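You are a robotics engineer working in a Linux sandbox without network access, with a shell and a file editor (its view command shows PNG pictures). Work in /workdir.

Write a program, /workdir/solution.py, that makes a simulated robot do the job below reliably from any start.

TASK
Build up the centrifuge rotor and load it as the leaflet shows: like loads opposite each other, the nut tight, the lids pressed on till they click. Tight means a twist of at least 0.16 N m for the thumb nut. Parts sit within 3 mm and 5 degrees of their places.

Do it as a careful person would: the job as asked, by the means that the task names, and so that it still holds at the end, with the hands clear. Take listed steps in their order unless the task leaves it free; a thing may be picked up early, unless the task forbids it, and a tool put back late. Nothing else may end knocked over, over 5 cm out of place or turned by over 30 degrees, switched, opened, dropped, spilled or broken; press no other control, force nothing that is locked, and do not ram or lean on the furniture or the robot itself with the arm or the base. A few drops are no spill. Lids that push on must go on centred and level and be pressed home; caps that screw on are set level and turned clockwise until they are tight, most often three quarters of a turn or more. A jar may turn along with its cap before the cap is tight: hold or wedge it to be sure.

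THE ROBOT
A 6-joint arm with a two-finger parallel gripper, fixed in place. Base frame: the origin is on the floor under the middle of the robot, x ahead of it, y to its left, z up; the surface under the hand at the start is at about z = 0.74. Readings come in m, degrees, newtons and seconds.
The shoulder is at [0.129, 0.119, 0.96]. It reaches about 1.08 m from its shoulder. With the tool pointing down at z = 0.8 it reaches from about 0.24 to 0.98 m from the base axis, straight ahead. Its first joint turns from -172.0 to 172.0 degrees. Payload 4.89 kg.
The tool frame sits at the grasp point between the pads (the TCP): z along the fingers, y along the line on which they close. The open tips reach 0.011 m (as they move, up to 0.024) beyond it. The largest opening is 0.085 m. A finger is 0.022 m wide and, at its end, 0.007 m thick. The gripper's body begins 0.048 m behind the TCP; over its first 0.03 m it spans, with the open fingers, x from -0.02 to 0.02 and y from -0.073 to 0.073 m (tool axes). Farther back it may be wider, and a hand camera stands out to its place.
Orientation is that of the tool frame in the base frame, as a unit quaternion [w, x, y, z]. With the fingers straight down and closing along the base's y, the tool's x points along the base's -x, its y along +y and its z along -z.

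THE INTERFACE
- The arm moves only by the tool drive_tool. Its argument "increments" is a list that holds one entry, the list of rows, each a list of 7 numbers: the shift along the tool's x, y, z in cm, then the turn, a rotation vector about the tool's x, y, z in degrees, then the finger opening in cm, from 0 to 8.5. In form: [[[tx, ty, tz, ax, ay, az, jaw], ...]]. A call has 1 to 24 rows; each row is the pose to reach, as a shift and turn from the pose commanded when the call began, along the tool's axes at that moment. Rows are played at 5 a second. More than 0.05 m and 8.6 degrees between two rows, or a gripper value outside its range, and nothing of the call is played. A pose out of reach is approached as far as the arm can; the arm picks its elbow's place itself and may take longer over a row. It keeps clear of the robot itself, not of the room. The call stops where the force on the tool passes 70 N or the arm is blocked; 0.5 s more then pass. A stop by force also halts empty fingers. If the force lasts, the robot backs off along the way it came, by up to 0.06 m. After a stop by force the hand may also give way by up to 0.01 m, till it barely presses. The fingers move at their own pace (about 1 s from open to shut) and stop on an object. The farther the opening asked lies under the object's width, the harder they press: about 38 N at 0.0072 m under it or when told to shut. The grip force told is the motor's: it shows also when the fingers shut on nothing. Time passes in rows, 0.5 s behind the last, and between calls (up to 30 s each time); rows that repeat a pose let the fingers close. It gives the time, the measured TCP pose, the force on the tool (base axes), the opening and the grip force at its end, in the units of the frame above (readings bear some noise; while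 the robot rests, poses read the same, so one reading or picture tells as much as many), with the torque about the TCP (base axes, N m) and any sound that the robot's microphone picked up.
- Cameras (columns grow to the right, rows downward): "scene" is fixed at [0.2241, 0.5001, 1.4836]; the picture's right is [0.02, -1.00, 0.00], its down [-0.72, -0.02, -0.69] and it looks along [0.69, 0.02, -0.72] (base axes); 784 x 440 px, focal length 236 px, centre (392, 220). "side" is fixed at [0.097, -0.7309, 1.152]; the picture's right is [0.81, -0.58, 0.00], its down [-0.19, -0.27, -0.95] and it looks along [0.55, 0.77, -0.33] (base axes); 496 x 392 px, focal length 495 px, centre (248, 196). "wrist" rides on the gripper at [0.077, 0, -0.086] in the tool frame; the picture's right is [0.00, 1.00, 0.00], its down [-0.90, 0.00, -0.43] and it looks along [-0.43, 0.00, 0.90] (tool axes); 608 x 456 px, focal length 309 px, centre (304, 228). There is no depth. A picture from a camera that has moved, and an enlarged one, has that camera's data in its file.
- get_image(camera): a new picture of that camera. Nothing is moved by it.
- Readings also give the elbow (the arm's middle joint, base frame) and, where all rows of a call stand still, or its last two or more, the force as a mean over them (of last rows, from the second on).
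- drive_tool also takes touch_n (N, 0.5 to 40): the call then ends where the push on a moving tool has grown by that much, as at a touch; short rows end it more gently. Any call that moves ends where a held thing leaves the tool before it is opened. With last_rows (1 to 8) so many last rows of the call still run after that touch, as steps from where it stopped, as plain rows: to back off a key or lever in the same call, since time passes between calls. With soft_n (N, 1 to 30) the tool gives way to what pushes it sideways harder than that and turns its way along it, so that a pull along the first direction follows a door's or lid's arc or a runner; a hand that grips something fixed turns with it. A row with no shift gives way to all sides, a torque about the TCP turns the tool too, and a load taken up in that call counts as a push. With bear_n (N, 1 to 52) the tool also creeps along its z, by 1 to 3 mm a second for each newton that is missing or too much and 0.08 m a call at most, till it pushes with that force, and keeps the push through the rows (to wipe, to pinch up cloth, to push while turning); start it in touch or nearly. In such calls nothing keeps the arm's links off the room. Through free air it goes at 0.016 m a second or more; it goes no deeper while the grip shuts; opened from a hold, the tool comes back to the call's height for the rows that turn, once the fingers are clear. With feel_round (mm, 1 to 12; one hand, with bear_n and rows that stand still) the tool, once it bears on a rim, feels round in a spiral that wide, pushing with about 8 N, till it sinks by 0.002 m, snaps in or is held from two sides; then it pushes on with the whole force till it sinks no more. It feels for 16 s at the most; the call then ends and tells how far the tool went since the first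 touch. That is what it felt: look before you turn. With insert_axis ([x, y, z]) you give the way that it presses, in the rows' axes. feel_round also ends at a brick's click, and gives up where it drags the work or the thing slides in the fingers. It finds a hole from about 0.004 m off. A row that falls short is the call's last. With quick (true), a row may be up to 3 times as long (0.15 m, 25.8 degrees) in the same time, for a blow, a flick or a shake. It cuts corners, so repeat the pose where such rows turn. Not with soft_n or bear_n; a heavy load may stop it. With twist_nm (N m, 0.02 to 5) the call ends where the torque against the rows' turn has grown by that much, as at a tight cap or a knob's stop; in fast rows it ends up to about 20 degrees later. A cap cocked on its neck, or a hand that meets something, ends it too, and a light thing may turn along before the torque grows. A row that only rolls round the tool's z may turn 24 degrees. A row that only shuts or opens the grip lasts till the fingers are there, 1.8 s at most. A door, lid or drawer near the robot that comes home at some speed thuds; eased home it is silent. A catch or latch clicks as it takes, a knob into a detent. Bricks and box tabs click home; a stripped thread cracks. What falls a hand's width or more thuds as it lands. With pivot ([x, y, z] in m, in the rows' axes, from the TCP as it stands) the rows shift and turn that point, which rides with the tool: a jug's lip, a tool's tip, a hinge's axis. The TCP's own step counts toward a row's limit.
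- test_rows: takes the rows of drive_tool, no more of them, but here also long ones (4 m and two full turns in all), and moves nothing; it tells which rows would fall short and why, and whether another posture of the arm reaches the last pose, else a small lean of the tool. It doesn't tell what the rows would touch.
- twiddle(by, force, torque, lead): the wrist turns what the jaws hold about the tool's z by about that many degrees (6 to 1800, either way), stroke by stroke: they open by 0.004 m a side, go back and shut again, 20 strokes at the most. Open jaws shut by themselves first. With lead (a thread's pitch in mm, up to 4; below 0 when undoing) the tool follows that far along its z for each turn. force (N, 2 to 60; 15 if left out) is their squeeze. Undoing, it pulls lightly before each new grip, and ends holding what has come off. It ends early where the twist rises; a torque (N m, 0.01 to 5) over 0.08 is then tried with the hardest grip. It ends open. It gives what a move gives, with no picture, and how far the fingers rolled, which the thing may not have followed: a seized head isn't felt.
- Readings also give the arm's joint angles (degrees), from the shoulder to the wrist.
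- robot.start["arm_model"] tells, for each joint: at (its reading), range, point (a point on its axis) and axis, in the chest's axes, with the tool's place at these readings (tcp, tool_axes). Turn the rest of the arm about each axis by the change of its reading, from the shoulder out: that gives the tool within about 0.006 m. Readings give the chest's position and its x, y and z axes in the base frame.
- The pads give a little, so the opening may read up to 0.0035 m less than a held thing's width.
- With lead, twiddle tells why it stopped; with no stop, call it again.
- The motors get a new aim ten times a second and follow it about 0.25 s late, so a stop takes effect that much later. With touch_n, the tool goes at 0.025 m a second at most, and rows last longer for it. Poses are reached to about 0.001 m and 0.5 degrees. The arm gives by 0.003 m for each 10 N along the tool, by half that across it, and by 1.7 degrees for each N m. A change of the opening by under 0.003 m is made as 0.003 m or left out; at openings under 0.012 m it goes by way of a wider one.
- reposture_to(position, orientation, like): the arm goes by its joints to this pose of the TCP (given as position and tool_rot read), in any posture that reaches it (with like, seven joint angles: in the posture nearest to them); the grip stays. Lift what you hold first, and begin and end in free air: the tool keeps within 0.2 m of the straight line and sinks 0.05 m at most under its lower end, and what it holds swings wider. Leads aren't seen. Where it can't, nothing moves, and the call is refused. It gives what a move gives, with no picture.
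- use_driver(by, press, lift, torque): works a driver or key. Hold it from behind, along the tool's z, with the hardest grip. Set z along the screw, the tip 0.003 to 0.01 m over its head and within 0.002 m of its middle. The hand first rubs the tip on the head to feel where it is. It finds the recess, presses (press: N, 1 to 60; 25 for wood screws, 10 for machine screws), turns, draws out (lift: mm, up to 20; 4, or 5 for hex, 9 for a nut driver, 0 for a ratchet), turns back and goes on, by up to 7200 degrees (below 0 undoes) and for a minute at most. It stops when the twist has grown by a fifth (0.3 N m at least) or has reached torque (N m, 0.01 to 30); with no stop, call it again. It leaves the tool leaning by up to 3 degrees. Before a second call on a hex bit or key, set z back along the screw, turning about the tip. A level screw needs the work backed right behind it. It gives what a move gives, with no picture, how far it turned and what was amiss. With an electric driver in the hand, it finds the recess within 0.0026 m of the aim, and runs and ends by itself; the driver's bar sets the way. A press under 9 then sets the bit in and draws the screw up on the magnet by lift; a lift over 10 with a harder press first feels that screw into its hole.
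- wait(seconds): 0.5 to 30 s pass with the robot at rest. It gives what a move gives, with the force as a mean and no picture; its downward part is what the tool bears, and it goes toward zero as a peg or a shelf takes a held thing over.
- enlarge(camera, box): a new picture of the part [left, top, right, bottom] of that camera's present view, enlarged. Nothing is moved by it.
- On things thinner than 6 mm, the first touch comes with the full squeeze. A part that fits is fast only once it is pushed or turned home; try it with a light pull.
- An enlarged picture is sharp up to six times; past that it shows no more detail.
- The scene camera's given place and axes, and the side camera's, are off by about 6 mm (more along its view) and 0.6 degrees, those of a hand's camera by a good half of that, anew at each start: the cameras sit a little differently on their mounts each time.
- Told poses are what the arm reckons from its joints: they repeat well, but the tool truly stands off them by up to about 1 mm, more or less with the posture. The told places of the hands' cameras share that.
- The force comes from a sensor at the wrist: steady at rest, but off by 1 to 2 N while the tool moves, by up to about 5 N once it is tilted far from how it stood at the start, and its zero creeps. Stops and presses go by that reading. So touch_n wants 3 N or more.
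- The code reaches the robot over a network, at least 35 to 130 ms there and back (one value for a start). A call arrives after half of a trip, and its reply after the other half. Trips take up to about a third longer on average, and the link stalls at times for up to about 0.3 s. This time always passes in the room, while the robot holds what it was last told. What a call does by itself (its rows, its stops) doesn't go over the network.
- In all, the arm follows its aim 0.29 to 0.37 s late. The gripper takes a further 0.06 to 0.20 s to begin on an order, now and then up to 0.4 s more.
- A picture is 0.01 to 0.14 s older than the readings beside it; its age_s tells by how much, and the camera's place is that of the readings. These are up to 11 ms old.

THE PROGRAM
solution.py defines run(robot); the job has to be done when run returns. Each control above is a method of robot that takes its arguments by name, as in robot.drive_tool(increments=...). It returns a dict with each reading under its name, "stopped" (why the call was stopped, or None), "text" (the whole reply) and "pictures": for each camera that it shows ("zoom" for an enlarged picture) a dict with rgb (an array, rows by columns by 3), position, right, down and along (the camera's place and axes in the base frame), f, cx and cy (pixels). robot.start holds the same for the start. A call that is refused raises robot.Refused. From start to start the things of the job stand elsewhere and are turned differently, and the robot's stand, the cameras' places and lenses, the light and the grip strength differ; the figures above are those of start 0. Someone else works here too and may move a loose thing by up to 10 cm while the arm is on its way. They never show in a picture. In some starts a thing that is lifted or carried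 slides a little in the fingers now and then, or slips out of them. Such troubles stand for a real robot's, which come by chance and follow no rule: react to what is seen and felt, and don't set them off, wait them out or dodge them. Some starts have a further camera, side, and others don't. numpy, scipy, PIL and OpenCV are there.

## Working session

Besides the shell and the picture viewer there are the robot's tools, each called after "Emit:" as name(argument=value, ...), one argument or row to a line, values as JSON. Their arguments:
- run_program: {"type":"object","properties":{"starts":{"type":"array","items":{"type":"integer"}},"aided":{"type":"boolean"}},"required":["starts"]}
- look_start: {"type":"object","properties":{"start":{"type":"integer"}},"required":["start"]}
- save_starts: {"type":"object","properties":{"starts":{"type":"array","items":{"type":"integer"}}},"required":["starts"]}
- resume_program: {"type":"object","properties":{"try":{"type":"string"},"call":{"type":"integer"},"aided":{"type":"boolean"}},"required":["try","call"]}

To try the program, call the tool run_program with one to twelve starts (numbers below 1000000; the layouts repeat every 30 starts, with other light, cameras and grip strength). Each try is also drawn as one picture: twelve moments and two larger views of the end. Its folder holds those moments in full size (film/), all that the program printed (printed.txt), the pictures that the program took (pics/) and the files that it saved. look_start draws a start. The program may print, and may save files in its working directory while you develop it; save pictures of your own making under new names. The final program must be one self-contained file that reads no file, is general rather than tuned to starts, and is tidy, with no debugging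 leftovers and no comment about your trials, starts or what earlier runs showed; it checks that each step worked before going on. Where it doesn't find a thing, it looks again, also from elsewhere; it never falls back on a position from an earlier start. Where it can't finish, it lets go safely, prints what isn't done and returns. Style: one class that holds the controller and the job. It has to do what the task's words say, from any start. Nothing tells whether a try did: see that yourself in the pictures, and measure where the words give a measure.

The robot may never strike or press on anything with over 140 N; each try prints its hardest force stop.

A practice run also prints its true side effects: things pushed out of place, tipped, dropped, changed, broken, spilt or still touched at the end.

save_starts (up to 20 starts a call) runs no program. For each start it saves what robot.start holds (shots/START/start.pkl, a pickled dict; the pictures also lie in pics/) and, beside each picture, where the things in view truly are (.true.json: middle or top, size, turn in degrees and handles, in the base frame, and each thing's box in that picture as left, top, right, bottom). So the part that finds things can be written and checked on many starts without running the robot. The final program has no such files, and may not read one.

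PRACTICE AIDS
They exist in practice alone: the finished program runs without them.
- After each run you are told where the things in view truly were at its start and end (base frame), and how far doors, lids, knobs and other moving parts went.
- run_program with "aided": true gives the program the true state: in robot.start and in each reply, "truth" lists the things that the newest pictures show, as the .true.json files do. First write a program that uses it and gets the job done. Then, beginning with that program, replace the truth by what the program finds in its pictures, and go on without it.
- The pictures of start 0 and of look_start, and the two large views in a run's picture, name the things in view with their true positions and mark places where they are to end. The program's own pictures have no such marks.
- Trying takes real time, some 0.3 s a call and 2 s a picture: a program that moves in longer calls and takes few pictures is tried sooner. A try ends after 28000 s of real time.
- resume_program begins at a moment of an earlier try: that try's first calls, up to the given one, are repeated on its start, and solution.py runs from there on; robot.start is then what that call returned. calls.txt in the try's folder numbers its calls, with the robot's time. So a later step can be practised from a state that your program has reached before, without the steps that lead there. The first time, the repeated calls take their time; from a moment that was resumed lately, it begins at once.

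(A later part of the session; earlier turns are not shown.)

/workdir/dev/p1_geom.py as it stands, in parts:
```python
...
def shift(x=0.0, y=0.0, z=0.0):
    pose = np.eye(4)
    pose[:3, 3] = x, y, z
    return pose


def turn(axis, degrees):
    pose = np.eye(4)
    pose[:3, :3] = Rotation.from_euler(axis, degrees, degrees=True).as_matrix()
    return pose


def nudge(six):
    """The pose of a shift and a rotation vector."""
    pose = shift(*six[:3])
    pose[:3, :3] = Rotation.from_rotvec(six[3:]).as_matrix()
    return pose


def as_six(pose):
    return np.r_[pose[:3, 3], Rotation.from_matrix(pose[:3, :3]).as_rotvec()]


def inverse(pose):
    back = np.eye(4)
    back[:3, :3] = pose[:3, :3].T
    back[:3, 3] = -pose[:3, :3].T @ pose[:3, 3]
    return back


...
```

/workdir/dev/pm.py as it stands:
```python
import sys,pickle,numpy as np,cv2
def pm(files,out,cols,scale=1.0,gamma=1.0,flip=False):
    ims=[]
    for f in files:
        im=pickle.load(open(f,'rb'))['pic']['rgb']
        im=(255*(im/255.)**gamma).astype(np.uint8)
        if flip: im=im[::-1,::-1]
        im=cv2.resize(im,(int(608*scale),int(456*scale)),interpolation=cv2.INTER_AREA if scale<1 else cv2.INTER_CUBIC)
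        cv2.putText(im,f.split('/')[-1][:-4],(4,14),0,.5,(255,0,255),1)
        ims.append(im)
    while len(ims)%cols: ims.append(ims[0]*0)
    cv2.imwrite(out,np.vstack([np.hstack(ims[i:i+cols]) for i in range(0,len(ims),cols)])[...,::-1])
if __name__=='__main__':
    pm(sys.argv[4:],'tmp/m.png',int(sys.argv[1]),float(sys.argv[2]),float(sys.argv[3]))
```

View /workdir/tmp/m.png

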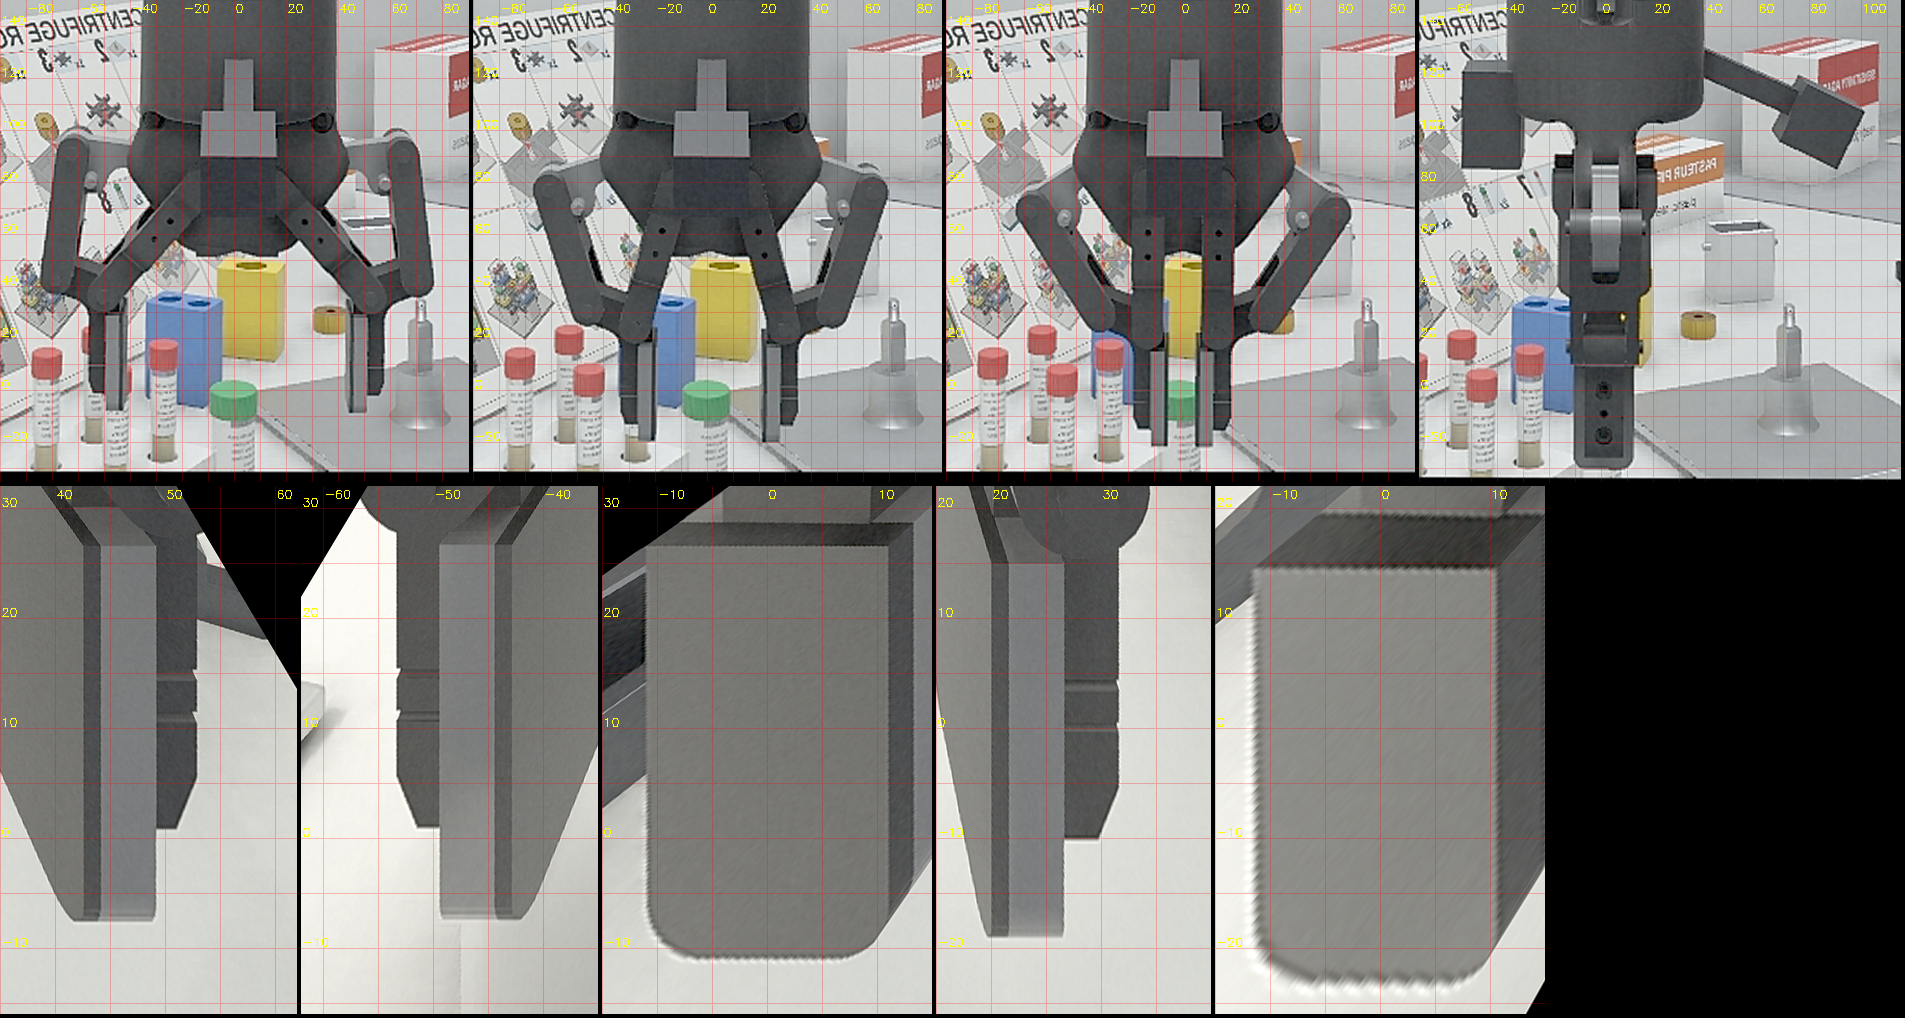

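```bash
cd /workdir; cat > dev/arm0.py <<'EOF'
import pickle
def tip(w): return np.sqrt(0.0565**2-(w/2-0.005)**2)-np.sqrt(0.0565**2-0.0375**2)+0.0109
def hand(x,y,z,yaw,pitch=0): return shift(x,y,z)@turn('z',yaw)@turn('y',180+pitch)
class Arm:
    def __init__(s,robot):
        s.robot=robot; s.note(robot.start); s.aim=s.tool.copy(); s.jaw=s.width; s.log=open('log.txt','w',buffering=1)
    def note(s,r):
        s.r=r; q=r['tool_rot']; s.tool=shift(*r['position']); s.tool[:3,:3]=Rotation.from_quat([*q[1:],q[0]]).as_matrix(); s.width=r['grip_width']; s.f=np.array(r['force']); return r
    def say(s,*a): print(*a,file=s.log)
    def go(s,T=None,jaw=None,step=.045,astep=8,hold=0,tag='',**kw):
        T=s.aim if T is None else T
        if jaw is not None: s.jaw=jaw
        while True:
            d=as_six(inverse(s.aim)@T); n=max(1,int(np.ceil(max(np.linalg.norm(d[:3])/step,np.degrees(np.linalg.norm(d[3:]))/astep)))); m=min(n,24-hold)
            rows=[[*(100*d[:3]*(i+1)/n),*np.degrees(d[3:]*(i+1)/n),100*s.jaw] for i in range(m)]
            if m==n: rows+=[rows[-1]]*hold
            r=s.note(s.robot.drive_tool(increments=[[[float(x) for x in row] for row in rows]],**kw))
            s.aim=s.aim@nudge(d*m/n)
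            if r['stopped'] or 'bear_n' in kw: s.aim=s.tool.copy(); break
            if m==n: break
        extra={k:v for k,v in r.items() if k not in ('stopped','text','clock','position','tool_rot','force','wrist_torque','grip_width','grip_force','joint angles','elbow',"joints allow a turn about the tool's z of",'chest position','chest axes','truth','pictures')}
        s.say(tag,'t',r['clock'],'z',round(s.tool[2,3],4),'err',((s.tool[:3,3]-T[:3,3])*1e3).round(1),np.degrees(as_six(inverse(T)@s.tool)[3:]).round(2),'f',s.f,r['wrist_torque'],'w',s.width,r['grip_force'],r['stopped'],extra)
        return r
    def over(s,T,jaw=None,z=.95):
        s.go(shift(z=max(0,z-s.aim[2,3]))@s.aim,tag='up'); s.go(shift(z=z-T[2,3])@T,jaw,tag='over')
    def keep(s,name,box=None,cam='wrist'):
        pic=s.robot.get_image(camera=cam)['pictures'][cam] if box is None else s.robot.enlarge(camera=cam,box=box)['pictures']['zoom']
        pickle.dump(dict(pic=pic,p=s.tool[:3,3],R=s.tool[:3,:3],w=s.width),open(name+'.pkl','wb'))
    def pick(s,x,y,ztip,yaw,w,name):
        T=hand(x,y,ztip+tip(w),yaw); s.over(T,w+.014); s.go(shift(z=.03)@T); s.go(T,step=.01,tag='at'); s.go(jaw=0,hold=1,tag='shut '+name); s.keep(name+'_held')
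    def put(s,x,y,ztip,yaw,w,name,depth,open_by=.008,touch=8):
        T=hand(x,y,ztip+tip(w),yaw); s.over(T,z=max(.95,T[2,3]+depth+.03)); s.go(shift(z=depth+.008)@T,tag='hover'); s.keep(name+'_hover')
        s.go(shift(z=.004)@T,step=.004,touch_n=touch,tag='insert')
        s.go(shift(z=-.004)@T,step=.001,touch_n=5,tag='seat')
        s.go(jaw=w+open_by,hold=1,tag='open'); s.go(shift(z=.05)@s.aim,step=.02); s.keep(name+'_done')
EOF
cat > dev/e4.py <<'EOF'
def run(robot):
    a=Arm(robot)
    S=shift(.58804,.17694,.74)@turn('z',28.69)
    a.pick(.60439,.60639,.74+.019,41.16,.032,'rotor')
    a.put(.58804,.17694,.74+.046+.019,28.69,.032,'rotor',.049)
    a.pick(.75669,.32705,.74+.003,20,.030,'nut')
    T=hand(.58804,.17694,.74+.095+.003+tip(.03),28.69); a.over(T); a.go(shift(z=.006)@T); a.keep('nut_hover')
    a.go(shift(z=-.016)@T,step=.001,touch_n=4,tag='nut down')
    for k in range(3):
        r=a.note(robot.twiddle(by=1800,force=15,torque=0.3,lead=1.25)); a.say(r['text'].replace('\n',' | '),r['stopped']); a.aim=a.tool.copy()
        if r['stopped']: break
    a.jaw=a.width
    a.keep('nut_done')
    a.go(shift(z=.08)@a.aim,.06); a.keep('nut_up'); a.keep('nut_side',[130,150,260,250],'side')
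EOF
cat dev/p1_geom.py dev/arm0.py dev/e4.py > solution.py
```

```text
(no output)
```

Emit:
run_program(
  starts=[0],
)

```text
start 0: the program crashed; ended at 0 s after 1 calls; force stops 0; side effects: none; picture: runs/006_start0/film.png
truly, at the start (base frame, m): rotor stand middle [0.588, 0.177, 0.787], turned 29.0 degrees; centrifuge rotor middle [0.604, 0.607, 0.758], turned 131.0 degrees; rotor bucket middle [0.421, 0.241, 0.773], turned -91.0 degrees; tube adapter middle [0.762, 0.128, 0.776], turned -11.0 degrees; culture tube middle [0.655, -0.031, 0.795], turned -95.0 degrees; culture tube middle [0.651, -0.081, 0.795], turned -95.0 degrees; rotor bucket middle [0.564, 0.382, 0.773], turned -93.0 degrees; tube adapter middle [0.452, -0.057, 0.776], turned 128.0 degrees; culture tube middle [0.707, -0.035, 0.795], turned -95.0 degrees; culture tube middle [0.703, -0.085, 0.795], turned -95.0 degrees; rotor bucket middle [0.783, 0.442, 0.773], turned -52.0 degrees; tube adapter middle [0.777, 0.236, 0.776], turned -21.0 degrees; specimen bottle middle [0.469, -0.32, 0.79], turned -103.0 degrees; rotor bucket middle [0.439, 0.58, 0.773], turned -103.0 degrees; tube adapter middle [0.845, -0.176, 0.776], turned 89.0 degrees; specimen bottle middle [0.586, -0.052, 0.79], turned -108.0 degrees
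truly, at the end (base frame, m): rotor stand middle [0.588, 0.177, 0.787], turned 29.0 degrees; centrifuge rotor middle [0.604, 0.607, 0.758], turned 131.0 degrees; rotor bucket middle [0.421, 0.241, 0.773], turned -91.0 degrees; tube adapter middle [0.762, 0.128, 0.776], turned -11.0 degrees; culture tube middle [0.655, -0.031, 0.795], turned -95.0 degrees; culture tube middle [0.651, -0.081, 0.795], turned -95.0 degrees; rotor bucket middle [0.564, 0.382, 0.773], turned -93.0 degrees; tube adapter middle [0.452, -0.057, 0.776], turned 128.0 degrees; culture tube middle [0.707, -0.035, 0.795], turned -95.0 degrees; culture tube middle [0.703, -0.085, 0.795], turned -95.0 degrees; rotor bucket middle [0.783, 0.442, 0.773], turned -52.0 degrees; tube adapter middle [0.777, 0.236, 0.776], turned -21.0 degrees; specimen bottle middle [0.469, -0.32, 0.79], turned -103.0 degrees; rotor bucket middle [0.439, 0.58, 0.773], turned -103.0 degrees; tube adapter middle [0.845, -0.176, 0.776], turned 89.0 degrees; specimen bottle middle [0.586, -0.052, 0.79], turned -108.0 degrees
Traceback (most recent call last):
  File "solution.py", line 171, in run
    a.pick(.60439,.60639,.74+.019,41.16,.032,'rotor')
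    ~~~~~~^^^^^^^^^^^^^^^^^^^^^^^^^^^^^^^^^^^^^^^^^^^
  File "solution.py", line 162, in pick
    T=hand(x,y,ztip+tip(w),yaw); s.over(T,w+.014); s.go(shift(z=.03)@T); s.go(T,step=.01,tag='at'); s.go(jaw=0,hold=1,tag='shut '+name); s.keep(name+'_held')
                                 ~~~~~~^^^^^^^^^^
  File "solution.py", line 157, in over
    s.go(shift(z=max(0,z-s.aim[2,3]))@s.aim,tag='up'); s.go(shift(z=z-T[2,3])@T,jaw,tag='over')
    ~~~~^^^^^^^^^^^^^^^^^^^^^^^^^^^^^^^^^^^^^^^^^^^^^
  File "solution.py", line 149, in go
    r=s.note(s.robot.drive_tool(increments=[[[float(x) for x in row] for row in rows]],**kw))
             ~~~~~~~~~~~~~~~~~~^^^^^^^^^^^^^^^^^^^^^^^^^^^^^^^^^^^^^^^^^^^^^^^^^^^^^^^^^^^^^
Refused: 8.51 is not a number from 0 to 8.5
```

```bash
cd /workdir; sed -i 's/s.jaw=s.width; s.log/s.jaw=min(.085,s.width); s.log/' dev/arm0.py; cat dev/p1_geom.py dev/arm0.py dev/e4.py > solution.py
```

```text
(no output)
```

Emit:
run_program(
  starts=[0],
)

```text
start 0: the program ran to its end; ended at 198 s after 33 calls; force stops 0; side effects: none; picture: runs/007_start0/film.png
truly, at the start (base frame, m): rotor stand middle [0.588, 0.177, 0.787], turned 29.0 degrees; centrifuge rotor middle [0.604, 0.607, 0.758], turned 131.0 degrees; rotor bucket middle [0.421, 0.241, 0.773], turned -91.0 degrees; tube adapter middle [0.762, 0.128, 0.776], turned -11.0 degrees; culture tube middle [0.655, -0.031, 0.795], turned -95.0 degrees; culture tube middle [0.651, -0.081, 0.795], turned -95.0 degrees; rotor bucket middle [0.564, 0.382, 0.773], turned -93.0 degrees; tube adapter middle [0.452, -0.057, 0.776], turned 128.0 degrees; culture tube middle [0.707, -0.035, 0.795], turned -95.0 degrees; culture tube middle [0.703, -0.085, 0.795],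 turned -95.0 degrees; rotor bucket middle [0.783, 0.442, 0.773], turned -52.0 degrees; tube adapter middle [0.777, 0.236, 0.776], turned -21.0 degrees; specimen bottle middle [0.469, -0.32, 0.79], turned -103.0 degrees; rotor bucket middle [0.439, 0.58, 0.773], turned -103.0 degrees; tube adapter middle [0.845, -0.176, 0.776], turned 89.0 degrees; specimen bottle middle [0.586, -0.052, 0.79], turned -108.0 degrees
truly, at the end (base frame, m): rotor stand middle [0.588, 0.177, 0.787], turned 29.0 degrees; centrifuge rotor middle [0.588, 0.177, 0.804], turned 119.0 degrees; rotor bucket middle [0.421, 0.241, 0.773], turned -91.0 degrees; tube adapter middle [0.762, 0.128, 0.776], turned -11.0 degrees; culture tube middle [0.655, -0.031, 0.795], turned -95.0 degrees; culture tube middle [0.651, -0.081, 0.795], turned -95.0 degrees; rotor bucket middle [0.564, 0.382, 0.773], turned -93.0 degrees; tube adapter middle [0.452, -0.057, 0.776], turned 128.0 degrees; culture tube middle [0.707, -0.035, 0.795], turned -95.0 degrees; culture tube middle [0.703, -0.085, 0.795], turned -95.0 degrees; rotor bucket middle [0.783, 0.442, 0.773], turned -52.0 degrees; tube adapter middle [0.777, 0.236, 0.776], turned -21.0 degrees; specimen bottle middle [0.469, -0.32, 0.79], turned -103.0 degrees; rotor bucket middle [0.439, 0.58, 0.773], turned -103.0 degrees; tube adapter middle [0.845, -0.176, 0.776], turned 89.0 degrees; specimen bottle middle [0.586, -0.052, 0.79], turned -108.0 degrees
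```

```bash
cd /workdir; R=$(ls -d runs/*|tail -1); cat $R/log.txt; python3 dev/pm.py 4 0.7 0.8 $R/rotor_{held,hover,done}.pkl $R/nut_{held,hover,done,up,side}.pkl
```

```text
up t 1.5 z 1.0394 err [ 0.  -0.2  0. ] [0. 0. 0.] f [ 0.1 -0.1 -0.3] [0.02, 0.01, -0.01] w 0.0851 0.1 None {'mean force': [0.03, -0.02, 0.02]}
over t 6.4 z 0.9501 err [ 0.2 -0.4  0.1] [-0.15  0.07 -0.06] f [-0.5  0.   0. ] [0.0, -0.08, 0.0] w 0.0465 0.0 None {}
 t 8.7 z 0.8133 err [0.3 0.1 0.2] [-0.15  0.07 -0.06] f [-0.1 -0.1 -0.1] [0.02, -0.02, 0.01] w 0.0465 0.0 None {}
at t 10.2 z 0.7831 err [-0.3 -0.1  0. ] [-0.15  0.07 -0.06] f [0.2 0.2 0.1] [-0.03, 0.03, 0.03] w 0.0465 0.0 None {}
shut rotor t 11.9 z 0.7832 err [-0.5  0.   0.1] [-0.11 -0.04 -0.06] f [-0.1  0.3  0.5] [0.21, -0.16, 0.01] w 0.0318 38.1 None {'mean force': [-0.25, 0.01, 0.62]}
up t 13.5 z 0.9494 err [-0.2 -0.6 -0.6] [-0.08  0.21 -0.06] f [-0.1  0.3 -4. ] [-0.03, -0.02, 0.01] w 0.0318 37.7 None {}
over t 16.3 z 0.9499 err [-0.4 -0.4 -0.1] [ 0.11  0.03 -0.02] f [-0.1  0.3 -3.8] [-0.04, -0.02, 0.0] w 0.0318 37.6 None {}
hover t 17.4 z 0.8859 err [ 0.3 -0.3 -0.2] [ 0.11  0.03 -0.02] f [-0.4  0.  -3.8] [0.0, -0.06, 0.01] w 0.0318 38.0 None {}
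insert t 21.0 z 0.8332 err [ 0.2 -0.   0.1] [ 0.11  0.03 -0.02] f [ 0.1  0.  -3.3] [0.01, 0.01, 0.02] w 0.0318 38.2 None {}
seat t 23.3 z 0.829 err [-0.1 -0.1  3.9] [-0.    0.   -0.02] f [-0.2  0.2 -2.9] [0.0, -0.06, 0.02] w 0.0318 38.3 stopped in row 9: the force on the tool changed by as much as was asked; the commanded pose now lies on the row's line, as far along as the tool got {'stopped in row 9': "the force on the tool changed by as much as was asked; the commanded pose now lies on the row's line, as far along as the tool got"}
open t 24.6 z 0.829 err [0. 0. 0.] [0.11 0.03 0.  ] f [-0.1  0.1  0. ] [-0.01, -0.02, 0.02] w 0.0403 0.0 None {'mean force': [-0.25, 0.07, -0.56]}
 t 26.0 z 0.879 err [0. 0. 0.] [0.11 0.03 0.  ] f [-0.3  0.2 -0.4] [-0.04, -0.04, -0.01] w 0.0403 0.1 None {}
up t 27.2 z 0.9502 err [-0.3 -0.1  0.2] [ 0.14 -0.08  0.  ] f [-0.5  0.  -0.3] [0.0, -0.07, 0.0] w 0.0403 0.0 None {}
over t 29.2 z 0.9501 err [-0.2  0.5  0.1] [-0.15  0.21 -0.15] f [-0.3  0.1 -0.1] [-0.01, -0.05, 0.01] w 0.0444 0.1 None {}
 t 30.7 z 0.7973 err [0.2 0.1 0.1] [-0.15  0.21 -0.17] f [-0.4  0.1  0. ] [-0.01, -0.06, 0.01] w 0.0444 0.1 None {}
at t 32.2 z 0.7676 err [0.4 0.5 0.4] [-0.13  0.09 -0.17] f [-0.4  0.1  0.2] [-0.03, -0.06, 0.02] w 0.0444 0.0 None {}
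shut nut t 33.7 z 0.7677 err [ 0.3 -0.4  0.5] [-0.25  0.07 -0.17] f [-0.3  0.7  0.2] [0.0, -0.04, 0.02] w 0.0297 37.7 None {'mean force': [-0.3, 0.41, 0.34]}
up t 35.5 z 0.9499 err [-0.5 -0.4 -0.1] [-0.15  0.21 -0.17] f [-0.3  0.3 -0.9] [-0.05, -0.05, 0.0] w 0.0297 37.7 None {}
over t 37.5 z 0.9496 err [ 0.5 -0.6 -0.4] [ 0.17 -0.19 -0.02] f [-0.4  0.8 -0.9] [-0.09, -0.06, 0.01] w 0.0297 37.5 None {}
 t 38.6 z 0.8678 err [ 0.1  0.2 -0.4] [ 0.14 -0.08 -0.02] f [-0.2  0.2 -0.8] [-0.02, -0.02, 0.02] w 0.0297 37.5 None {}
nut down t 41.8 z 0.8576 err [ 0.3  0.2 11.4] [ 0.14 -0.08 -0.02] f [-0.3  0.3  0.3] [-0.02, -0.02, 0.02] w 0.0297 38.3 stopped in row 13: the force on the tool changed by as much as was asked; the commanded pose now lies on the row's line, as far along as the tool got {'stopped in row 13': "the force on the tool changed by as much as was asked; the commanded pose now lies on the row's line, as far along as the tool got"}
clock: 107.2 | position: [0.5878, 0.177, 0.8553] | tool_rot: [0.001, 0.968, 0.25, -0.003] | force: [-0.4, 0.0, -0.1] | mean force: [-0.45, 0.03, 0.13] | wrist_torque: [0.0, -0.06, 0.0] | grip_width: 0.0448 | grip_force: 0.1 | joint angles: [4.6, 20.5, 0.0, 111.1, 131.3, 90.1, 155.6] | elbow: [0.2079, 0.0188, 1.3579] | chest position: [-0.0, -0.0, 0.96] | chest axes: [[1.0, 0.0, 0.0], [0.0, 1.0, 0.0], [0.0, 0.0, 1.0]] | fingers rolled: 1080.0 | strokes: 7 None
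clock: 170.6 | position: [0.588, 0.177, 0.8538] | tool_rot: [-0.001, 0.968, 0.25, 0.003] | force: [-0.4, 0.2, -0.2] | mean force: [-0.09, 0.14, -0.37] | wrist_torque: [-0.03, -0.06, 0.0] | grip_width: 0.0448 | grip_force: 0.0 | joint angles: [4.6, 20.4, 0.0, 111.7, 132.5, 89.9, 155.6] | elbow: [0.207, 0.0187, 1.3581] | chest position: [-0.0, -0.0, 0.96] | chest axes: [[1.0, 0.0, 0.0], [0.0, 1.0, 0.0], [0.0, 0.0, 1.0]] | fingers rolled: 900.0 | strokes: 6 None
clock: 196.6 | position: [0.588, 0.1771, 0.8536] | tool_rot: [0.0, 0.718, 0.696, 0.002] | force: [-0.5, -0.1, -0.1] | mean force: [-0.37, 0.02, -0.19] | wrist_torque: [0.03, -0.07, 0.01] | grip_width: 0.0441 | grip_force: 0.0 | joint angles: [4.6, 20.5, 0.0, 111.6, 132.3, 89.9, 96.4] | elbow: [0.208, 0.0191, 1.358] | chest position: [-0.0, -0.0, 0.96] | chest axes: [[1.0, 0.0, 0.0], [0.0, 1.0, 0.0], [0.0, 0.0, 1.0]] | fingers rolled: 129.0 | strokes: 3 | stopped: the twist at the wrist rose to the torque asked for the twist at the wrist rose to the torque asked for
 t 197.8 z 0.9335 err [-0.4  0.1 -0.1] [0. 0. 0.] f [-0.6  0.1 -0.3] [-0.02, -0.09, -0.01] w 0.0598 0.1 None {}
```

View /workdir/tmp/m.png

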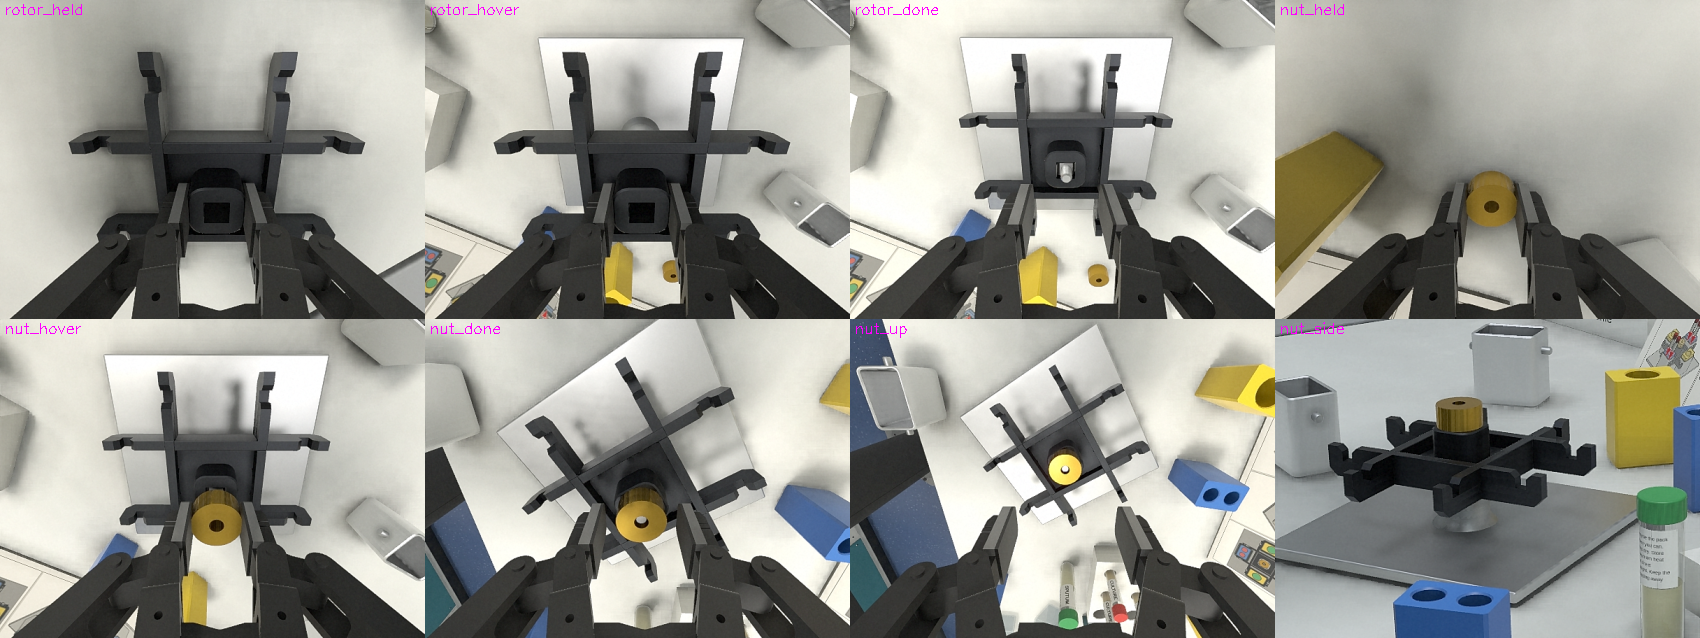

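```bash
cd /workdir; sed -i "s/,r\['stopped'\],extra)/,(r['stopped'] or '')[:40],{k:v for k,v in extra.items() if 'stopped' not in k})/" dev/arm0.py; cat > dev/e5.py <<'EOF'
def run(robot):
    a=Arm(robot)
    S=shift(.58804,.17694,.74)@turn('z',28.69)
    T=hand(.58804,.17694,.74+.086+tip(.03),28.69); a.over(T,.044); a.go(T,step=.01); a.go(jaw=0,hold=2,tag='grip nut')
    a.go(a.aim@turn('z',20),astep=1,twist_nm=.3,tag='twist'); a.go(hold=3,tag='still'); a.go(jaw=.044,hold=2,tag='let go'); a.go(shift(z=.08)@a.aim)
    A=(S@shift(-.066))[:3,3]; B=(S@shift(0,-.066))[:3,3]
    a.pick(.5642,.38164,.74+.053,-2.7,.058,'b58') if 0 else None
    a.pick(.5642,.38164,.74+.053,-92.7,.040,'b1')
    a.put(A[0],A[1],.74+.012+.053,28.69-90,.040,'b1',.06,open_by=.004)
    a.pick(.421,.241,.74+.057,-1,.058,'b2')
    a.put(B[0],B[1],.74+.012+.057,28.69+90,.058,'b2',.06)
    a.pick(.45235,-.05675,.74+.064,128.24-180,.033,'blue')
    a.put(A[0],A[1],.74+.015+.064,28.69-90,.033,'blue',.063)
    a.pick(.77697,.23586,.74+.064,-20.52,.033,'yellow')
    a.put(B[0],B[1],.74+.015+.064,28.69,.033,'yellow',.063)
    a.pick(.46889,-.32002,.74+.082,0,.027,'bottle')
    a.put(B[0],B[1],.74+.020+.082,28.69,.027,'bottle',.068)
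    a.pick(.655,-.031,.74+.088,0,.018,'tube')
    C=(S@shift(-.066,.0125))[:3,3]
    a.put(C[0],C[1],.74+.020+.083,28.69-90,.018,'tube',.068)
    a.keep('side1',[130,150,260,250],'side')
    L=shift(.4182,-.19936,.76328)@turn('z',77.19)@turn('x',92.54)
    G=shift(z=.033)@turn('z',90)@turn('y',225)@shift(z=.012-tip(.06))
    a.say(L@G)
    T=L@G; a.over(T@shift(z=-.06),.075); a.go(T@shift(z=-.06)); a.go(T,step=.01,touch_n=6,tag='at lid'); a.go(jaw=0,hold=1,tag='shut lid'); a.keep('lid_held')
    a.go(shift(z=.06)@a.aim)
    U=shift(.46,-.2,.74)@turn('z',77.19)
    a.go(shift(z=.05)@U@G); a.keep('lid_turned'); a.go(shift(z=.004)@U@G,step=.01); a.go(shift(z=-.004)@U@G,step=.001,touch_n=4,tag='lid down'); a.keep('lid_side',[150,230,350,380],'side')
    a.go(jaw=.075,hold=1); a.go(a.aim@shift(z=-.06)); a.keep('lid_set')
    a.pick(.46,-.2,.74+.030,77.19-180,.042,'lid')
    T=hand(A[0],A[1],.74+.078+.030+tip(.042),28.69-90); a.over(T,z=.98); a.go(shift(z=.055)@T); a.keep('lid_hover')
    a.go(shift(z=.003)@T,step=.004,touch_n=6,tag='lid insert')
    for k in range(14): a.go(shift(z=-.0015)@a.aim,hold=1,tag='press %d'%k)
    a.keep('lid_pressed'); a.keep('side2',[130,150,260,250],'side')
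EOF
cat dev/p1_geom.py dev/arm0.py dev/e5.py > solution.py; tail -5 runs/007_start0/calls.txt
```

```text
29 196.6 s twiddle
30 196.6 s get_image
31 197.8 s drive_tool
32 197.8 s get_image
33 197.9 s enlarge
```

Emit:
resume_program(
  try="007_start0",
  call=31,
)

```text
start 0: the program ran to its end; ended at 404 s after 141 calls; force stops 1, the hardest at 70 N; side effects: cf lid3 is still touched; picture: runs/008_start0/film.png
truly, at the start (base frame, m): rotor stand middle [0.588, 0.177, 0.787], turned 29.0 degrees; centrifuge rotor middle [0.604, 0.607, 0.758], turned 131.0 degrees; rotor bucket middle [0.421, 0.241, 0.773], turned -91.0 degrees; tube adapter middle [0.762, 0.128, 0.776], turned -11.0 degrees; culture tube middle [0.655, -0.031, 0.795], turned -95.0 degrees; culture tube middle [0.651, -0.081, 0.795], turned -95.0 degrees; rotor bucket middle [0.564, 0.382, 0.773], turned -93.0 degrees; tube adapter middle [0.452, -0.057, 0.776], turned 128.0 degrees; culture tube middle [0.707, -0.035, 0.795], turned -95.0 degrees; culture tube middle [0.703, -0.085, 0.795], turned -95.0 degrees; rotor bucket middle [0.783, 0.442, 0.773], turned -52.0 degrees; tube adapter middle [0.777, 0.236, 0.776], turned -21.0 degrees; specimen bottle middle [0.469, -0.32, 0.79], turned -103.0 degrees; rotor bucket middle [0.439, 0.58, 0.773], turned -103.0 degrees; tube adapter middle [0.845, -0.176, 0.776], turned 89.0 degrees; specimen bottle middle [0.586, -0.052, 0.79], turned -108.0 degrees
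truly, at the end (base frame, m): rotor stand middle [0.588, 0.177, 0.787], turned 29.0 degrees; centrifuge rotor middle [0.588, 0.177, 0.804], turned 119.0 degrees; rotor bucket middle [0.619, 0.119, 0.784], turned 29.0 degrees; tube adapter middle [0.762, 0.128, 0.776], turned -11.0 degrees; culture tube middle [0.524, 0.155, 0.812], turned -156.0 degrees; culture tube middle [0.651, -0.081, 0.795], turned -95.0 degrees; rotor bucket middle [0.53, 0.146, 0.784], turned -61.0 degrees; tube adapter middle [0.53, 0.145, 0.792], turned 119.0 degrees; culture tube middle [0.707, -0.035, 0.795], turned -95.0 degrees; culture tube middle [0.703, -0.085, 0.795], turned -95.0 degrees; rotor bucket middle [0.783, 0.442, 0.773], turned -52.0 degrees; tube adapter middle [0.619, 0.119, 0.792], turned 28.0 degrees; specimen bottle middle [0.619, 0.118, 0.811], turned -75.0 degrees; rotor bucket middle [0.439, 0.58, 0.773], turned -103.0 degrees; tube adapter middle [0.845, -0.176, 0.776], turned 89.0 degrees; specimen bottle middle [0.586, -0.052, 0.79], turned -108.0 degrees
```

```bash
cd /workdir; R=$(ls -d runs/*|tail -1); grep -vE "^(up|over| t|at t|hover)" $R/log.txt | sed 's/stopped in row/S/; s/: the force on the t.*ch//; s/{.mean force.: /m/'; python3 dev/pm.py 5 0.6 0.8 $R/{b1_hover,b2_hover,blue_hover,yellow_hover,bottle_hover,tube_hover,tube_done,side1,lid_turned,lid_side,lid_set,lid_held,lid_hover,lid_pressed,side2}.pkl
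```

```text
grip nut t 206.9 z 0.8504 err [0.4 0.4 0.2] [-0.14  0.08 -0.02] f [-1.3  1.7  0.5] [0.02, -0.06, 0.03] w 0.0297 38.1  m[-0.92, 1.19, 0.34]}
twist t 207.9 z 0.8504 err [0.2 0.3 0.2] [ -0.12   0.11 -19.33] f [-1.4  0.7  0.2] [0.01, -0.09, -0.14] w 0.0297 37.7 S 3: the torque grew by the {}
still t 209.4 z 0.8504 err [0.1 0.1 0. ] [-0.11 -0.03 -0.11] f [-1.2 -0.1  0.2] [0.03, -0.08, -0.14] w 0.0297 38.6  m[-1.35, 0.21, 0.01]}
let go t 211.1 z 0.8504 err [0.1 0.1 0. ] [ 0.    0.   -0.58] f [-0.6  0.  -0.1] [0.0, -0.09, 0.01] w 0.0441 0.1  m[-0.66, 0.12, -0.11]}
shut b1 t 221.4 z 0.8167 err [-1.3 -0.4  0.6] [ 0.    0.16 -0.43] f [-0.5  0.4  0.3] [-0.06, -0.07, 0.0] w 0.0399 36.9  m[-0.5, 0.38, 0.39]}
insert t 229.8 z 0.8323 err [ 0.4 -0.8  0.2] [ 0.26 -0.02 -0.54] f [-0.4  0.  -1.2] [0.0, -0.08, 0.01] w 0.0399 37.4  {}
seat t 232.2 z 0.8279 err [ 0.3 -0.8  3.8] [ 0.26 -0.02 -0.64] f [-0.2  0.1  0. ] [0.02, -0.02, 0.01] w 0.0399 36.7 S 9: the force on the tool  {}
open t 233.4 z 0.8279 err [0. 0. 0.] [0. 0. 0.] f [-0.5  0.1 -0.3] [-0.01, -0.08, 0.01] w 0.0441 0.0  m[-0.35, 0.07, -0.07]}
shut b2 t 242.6 z 0.8171 err [0.6 0.2 0.3] [ 0.11 -0.23  0.26] f [-0.4  0.7  0. ] [-0.09, -0.06, 0.01] w 0.0581 37.2  m[-0.31, 0.7, 0.15]}
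insert t 252.8 z 0.8328 err [ 0.4 -0.   0. ] [ 0.35 -0.08  0.28] f [-1.2  1.   0. ] [0.07, -0.07, 0.04] w 0.0581 36.6  {}
seat t 255.2 z 0.8284 err [0.3 0.3 3.6] [ 0.26 -0.02  0.28] f [-0.8  0.1  0.6] [-0.01, -0.08, 0.03] w 0.0581 36.7 S 9: the force on the tool  {}
open t 256.7 z 0.8284 err [0.  0.1 0. ] [0. 0. 0.] f [-0.4  0.2  0.1] [-0.03, -0.07, 0.02] w 0.0665 0.1  m[-0.51, 0.14, 0.26]}
shut blue t 268.8 z 0.8279 err [-0.1 -0.3 -0.1] [-0.1   0.05 -0.06] f [-0.5 -0.3  0.7] [0.03, -0.06, 0.01] w 0.0329 38.1  m[-0.56, -0.2, 0.46]}
insert t 277.2 z 0.8464 err [ 0.2 -0.2 -0.6] [ 0.06  0.1  -0.29] f [-0.4  0.2 -0.4] [-0.02, -0.06, 0.02] w 0.0329 37.5  {}
seat t 279.4 z 0.8431 err [ 0.3 -0.3  4.1] [ 0.06  0.1  -0.29] f [-0.6 -0.1  0.5] [0.04, -0.09, 0.02] w 0.0329 37.8 S 8: the force on the tool  {}
open t 280.7 z 0.8431 err [-0.1  0.   0. ] [0. 0. 0.] f [-0.3  0.1  0.1] [-0.01, -0.04, 0.03] w 0.0409 0.0  m[-0.45, -0.03, 0.2]}
shut yellow t 289.6 z 0.8286 err [ 0.3 -0.7  0.6] [-0.04 -0.23  0.21] f [-0.7  0.   0. ] [0.02, -0.12, 0.02] w 0.0329 37.4  m[-0.76, -0.12, -0.07]}
insert t 298.4 z 0.8467 err [-0.2 -0.2 -0.3] [ 0.03 -0.11  0.31] f [-0.6  0.  -0.5] [0.0, -0.1, 0.02] w 0.0329 38.0  {}
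seat t 300.5 z 0.8437 err [-0.  -0.   4.7] [ 0.03 -0.11  0.31] f [-0.5 -0.1  0.6] [0.04, -0.12, 0.01] w 0.0329 37.5 S 8: the force on the tool  {}
open t 301.8 z 0.8437 err [0. 0. 0.] [0. 0. 0.] f [-0.6 -0.3  0.1] [0.03, -0.09, 0.01] w 0.0409 0.2  m[-0.56, -0.16, 0.2]}
shut bottle t 311.6 z 0.847 err [ 0.6 -0.7  0.5] [-0.    0.   -0.34] f [-0.5 -0.4  0.3] [0.03, -0.1, 0.01] w 0.0273 37.3  m[-0.52, -0.35, 0.27]}
insert t 322.9 z 0.8705 err [ 0.1 -0.8  0. ] [ 0.08  0.14 -0.13] f [-0.3 -0.4 -0.4] [0.05, -0.06, 0.02] w 0.0273 37.7  {}
seat t 324.9 z 0.868 err [-0.  -0.8  5.5] [ 0.11  0.03 -0.13] f [-0.2 -0.2  0.7] [0.01, 0.01, 0.02] w 0.0273 37.8 S 7: the force on the tool  {}
open t 326.3 z 0.868 err [0.1 0.  0. ] [0. 0. 0.] f [-0.3 -0.2 -0.2] [0.02, -0.05, 0.02] w 0.0357 0.1  m[-0.45, -0.08, -0.05]}
shut tube t 335.8 z 0.8527 err [-0.6  0.4 -0.3] [ 0.11  0.   -0.  ] f [-0.2 -0.1  0.2] [0.01, -0.05, 0.02] w 0.0185 37.8  m[-0.34, -0.26, 0.15]}
insert t 344.9 z 0.8718 err [ 0.2 -0.  -0.2] [ 0.04 -0.16  0.03] f [-0.6  0.2  0. ] [-0.02, -0.09, 0.02] w 0.0185 37.8  {}
seat t 347.2 z 0.869 err [-0. -0.  5.] [ 0.04 -0.16  0.03] f [-0.5 -0.5  0.8] [0.02, -0.08, 0.03] w 0.0185 38.0 S 8: the force on the tool  {}
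open t 348.5 z 0.869 err [0. 0. 0.] [0. 0. 0.] f [-0.6 -0.2 -0.4] [0.04, -0.1, 0.02] w 0.0269 0.0  m[-0.56, -0.34, -0.17]}
[[ 6.58273155e-01 -2.21718690e-01 -7.19386736e-01  4.55603556e-01]
 [-1.49676817e-01 -9.75110672e-01  1.63572699e-01 -2.07864745e-01]
 [-7.37748808e-01  2.21826452e-16 -6.75075326e-01  7.66750282e-01]
 [ 0.00000000e+00  0.00000000e+00  0.00000000e+00  1.00000000e+00]]
at lid t 359.5 z 0.7653 err [-0.6  1.1 -1.5] [ 0.04 -0.19 -0.15] f [1.  0.9 0.7] [-0.2, 0.03, 0.16] w 0.0752 0.2  {}
shut lid t 361.2 z 0.7654 err [-0.4  1.2 -1.4] [ 0.15 -0.2  -0.19] f [1.2 0.6 0.8] [-0.17, 0.04, 0.13] w 0.0595 37.0  m[0.9, 0.88, 0.88]}
lid down t 368.9 z 0.7779 err [-0.5  0.6  3.7] [ 0.11 -0.18 -0.1 ] f [ 2.   0.9 -1.6] [-0.05, -0.05, -0.09] w 0.0595 37.0 S 6: the force on the tool  {}
shut lid t 380.1 z 0.7926 err [ 0.4  0.5 -0.2] [ 0.16 -0.02  0.43] f [-0.4 -0.2 -0.2] [0.05, -0.06, 0.01] w 0.064 35.7  m[-0.32, -0.27, -0.55], 'stops so far': '1, the hardest at 70 N'}
lid insert t 389.1 z 0.8736 err [ 1.2  0.2 -0.2] [ 0.1  -0.06  0.18] f [-0.7 -0.2 -0.1] [0.03, -0.11, 0.01] w 0.064 35.0  {'stops so far': '1, the hardest at 70 N'}
press 0 t 390.1 z 0.8724 err [1.1 0.1 0.1] [ 0.1  -0.06  0.18] f [-0.9 -0.3 -0.2] [0.04, -0.13, 0.03] w 0.064 34.6  {'stops so far': '1, the hardest at 70 N'}
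press 1 t 391.2 z 0.8704 err [ 1.1  0.4 -0.4] [ 0.1  -0.06  0.18] f [-0.9 -0.2 -0.4] [0.04, -0.14, 0.02] w 0.064 35.3  {'stops so far': '1, the hardest at 70 N'}
press 2 t 392.3 z 0.8692 err [ 1.3  0.3 -0.1] [ 0.1  -0.06  0.18] f [-1.  -0.1 -0.7] [0.01, -0.16, 0.02] w 0.064 35.1  {'stops so far': '1, the hardest at 70 N'}
press 3 t 393.4 z 0.867 err [ 1.1  0.2 -0.8] [ 0.1  -0.06  0.18] f [-0.6 -0.3 -0.1] [0.05, -0.09, 0.02] w 0.064 34.3  {'stops so far': '1, the hardest at 70 N'}
press 4 t 394.5 z 0.8661 err [ 1.1  0.3 -0.2] [ 0.1  -0.06  0.18] f [-0.8 -0.2 -0.2] [0.02, -0.13, 0.02] w 0.064 35.1  {'stops so far': '1, the hardest at 70 N'}
press 5 t 395.6 z 0.8649 err [1.5 0.3 0.1] [ 0.1  -0.06  0.18] f [-0.8 -0.3 -0.3] [0.05, -0.12, 0.02] w 0.064 34.6  {'stops so far': '1, the hardest at 70 N'}
press 6 t 396.7 z 0.863 err [ 1.3  0.4 -0.3] [ 0.1  -0.06  0.18] f [-1.  -0.6 -0.1] [0.09, -0.15, 0.02] w 0.064 34.3  {'stops so far': '1, the hardest at 70 N'}
press 7 t 397.8 z 0.8618 err [ 1.3  0.1 -0. ] [ 0.1  -0.06  0.18] f [-0.7 -0.6  0.1] [0.08, -0.11, 0.02] w 0.064 34.8  {'stops so far': '1, the hardest at 70 N'}
press 8 t 398.9 z 0.8598 err [ 1.2  0.4 -0.5] [ 0.1  -0.06  0.18] f [-0.9 -0.5 -0.4] [0.07, -0.13, 0.02] w 0.064 33.9  {'stops so far': '1, the hardest at 70 N'}
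press 9 t 399.9 z 0.8587 err [ 1.1  0.3 -0.1] [ 0.1  -0.06  0.18] f [-0.8 -0.8 -0.1] [0.11, -0.11, 0.02] w 0.0637 33.9  {'stops so far': '1, the hardest at 70 N'}
press 10 t 401.0 z 0.8574 err [1.3 0.3 0.1] [ 0.1  -0.06  0.18] f [-0.8 -0.6 -0.2] [0.09, -0.12, 0.02] w 0.0637 34.4  {'stops so far': '1, the hardest at 70 N'}
press 11 t 402.1 z 0.8554 err [ 1.3  0.2 -0.4] [ 0.1  -0.06  0.18] f [-0.6 -0.8 -0.1] [0.11, -0.09, 0.02] w 0.0637 34.7  {'stops so far': '1, the hardest at 70 N'}
press 12 t 403.2 z 0.8544 err [1.2 0.2 0.1] [ 0.1  -0.06  0.18] f [-0.5 -0.8 -0.1] [0.12, -0.07, 0.02] w 0.0637 34.3  {'stops so far': '1, the hardest at 70 N'}
press 13 t 404.3 z 0.8525 err [ 1.2  0.4 -0.3] [ 0.1  -0.06  0.18] f [-0.4 -0.6  0.2] [0.08, -0.07, 0.02] w 0.0637 34.5  {'stops so far': '1, the hardest at 70 N'}
```

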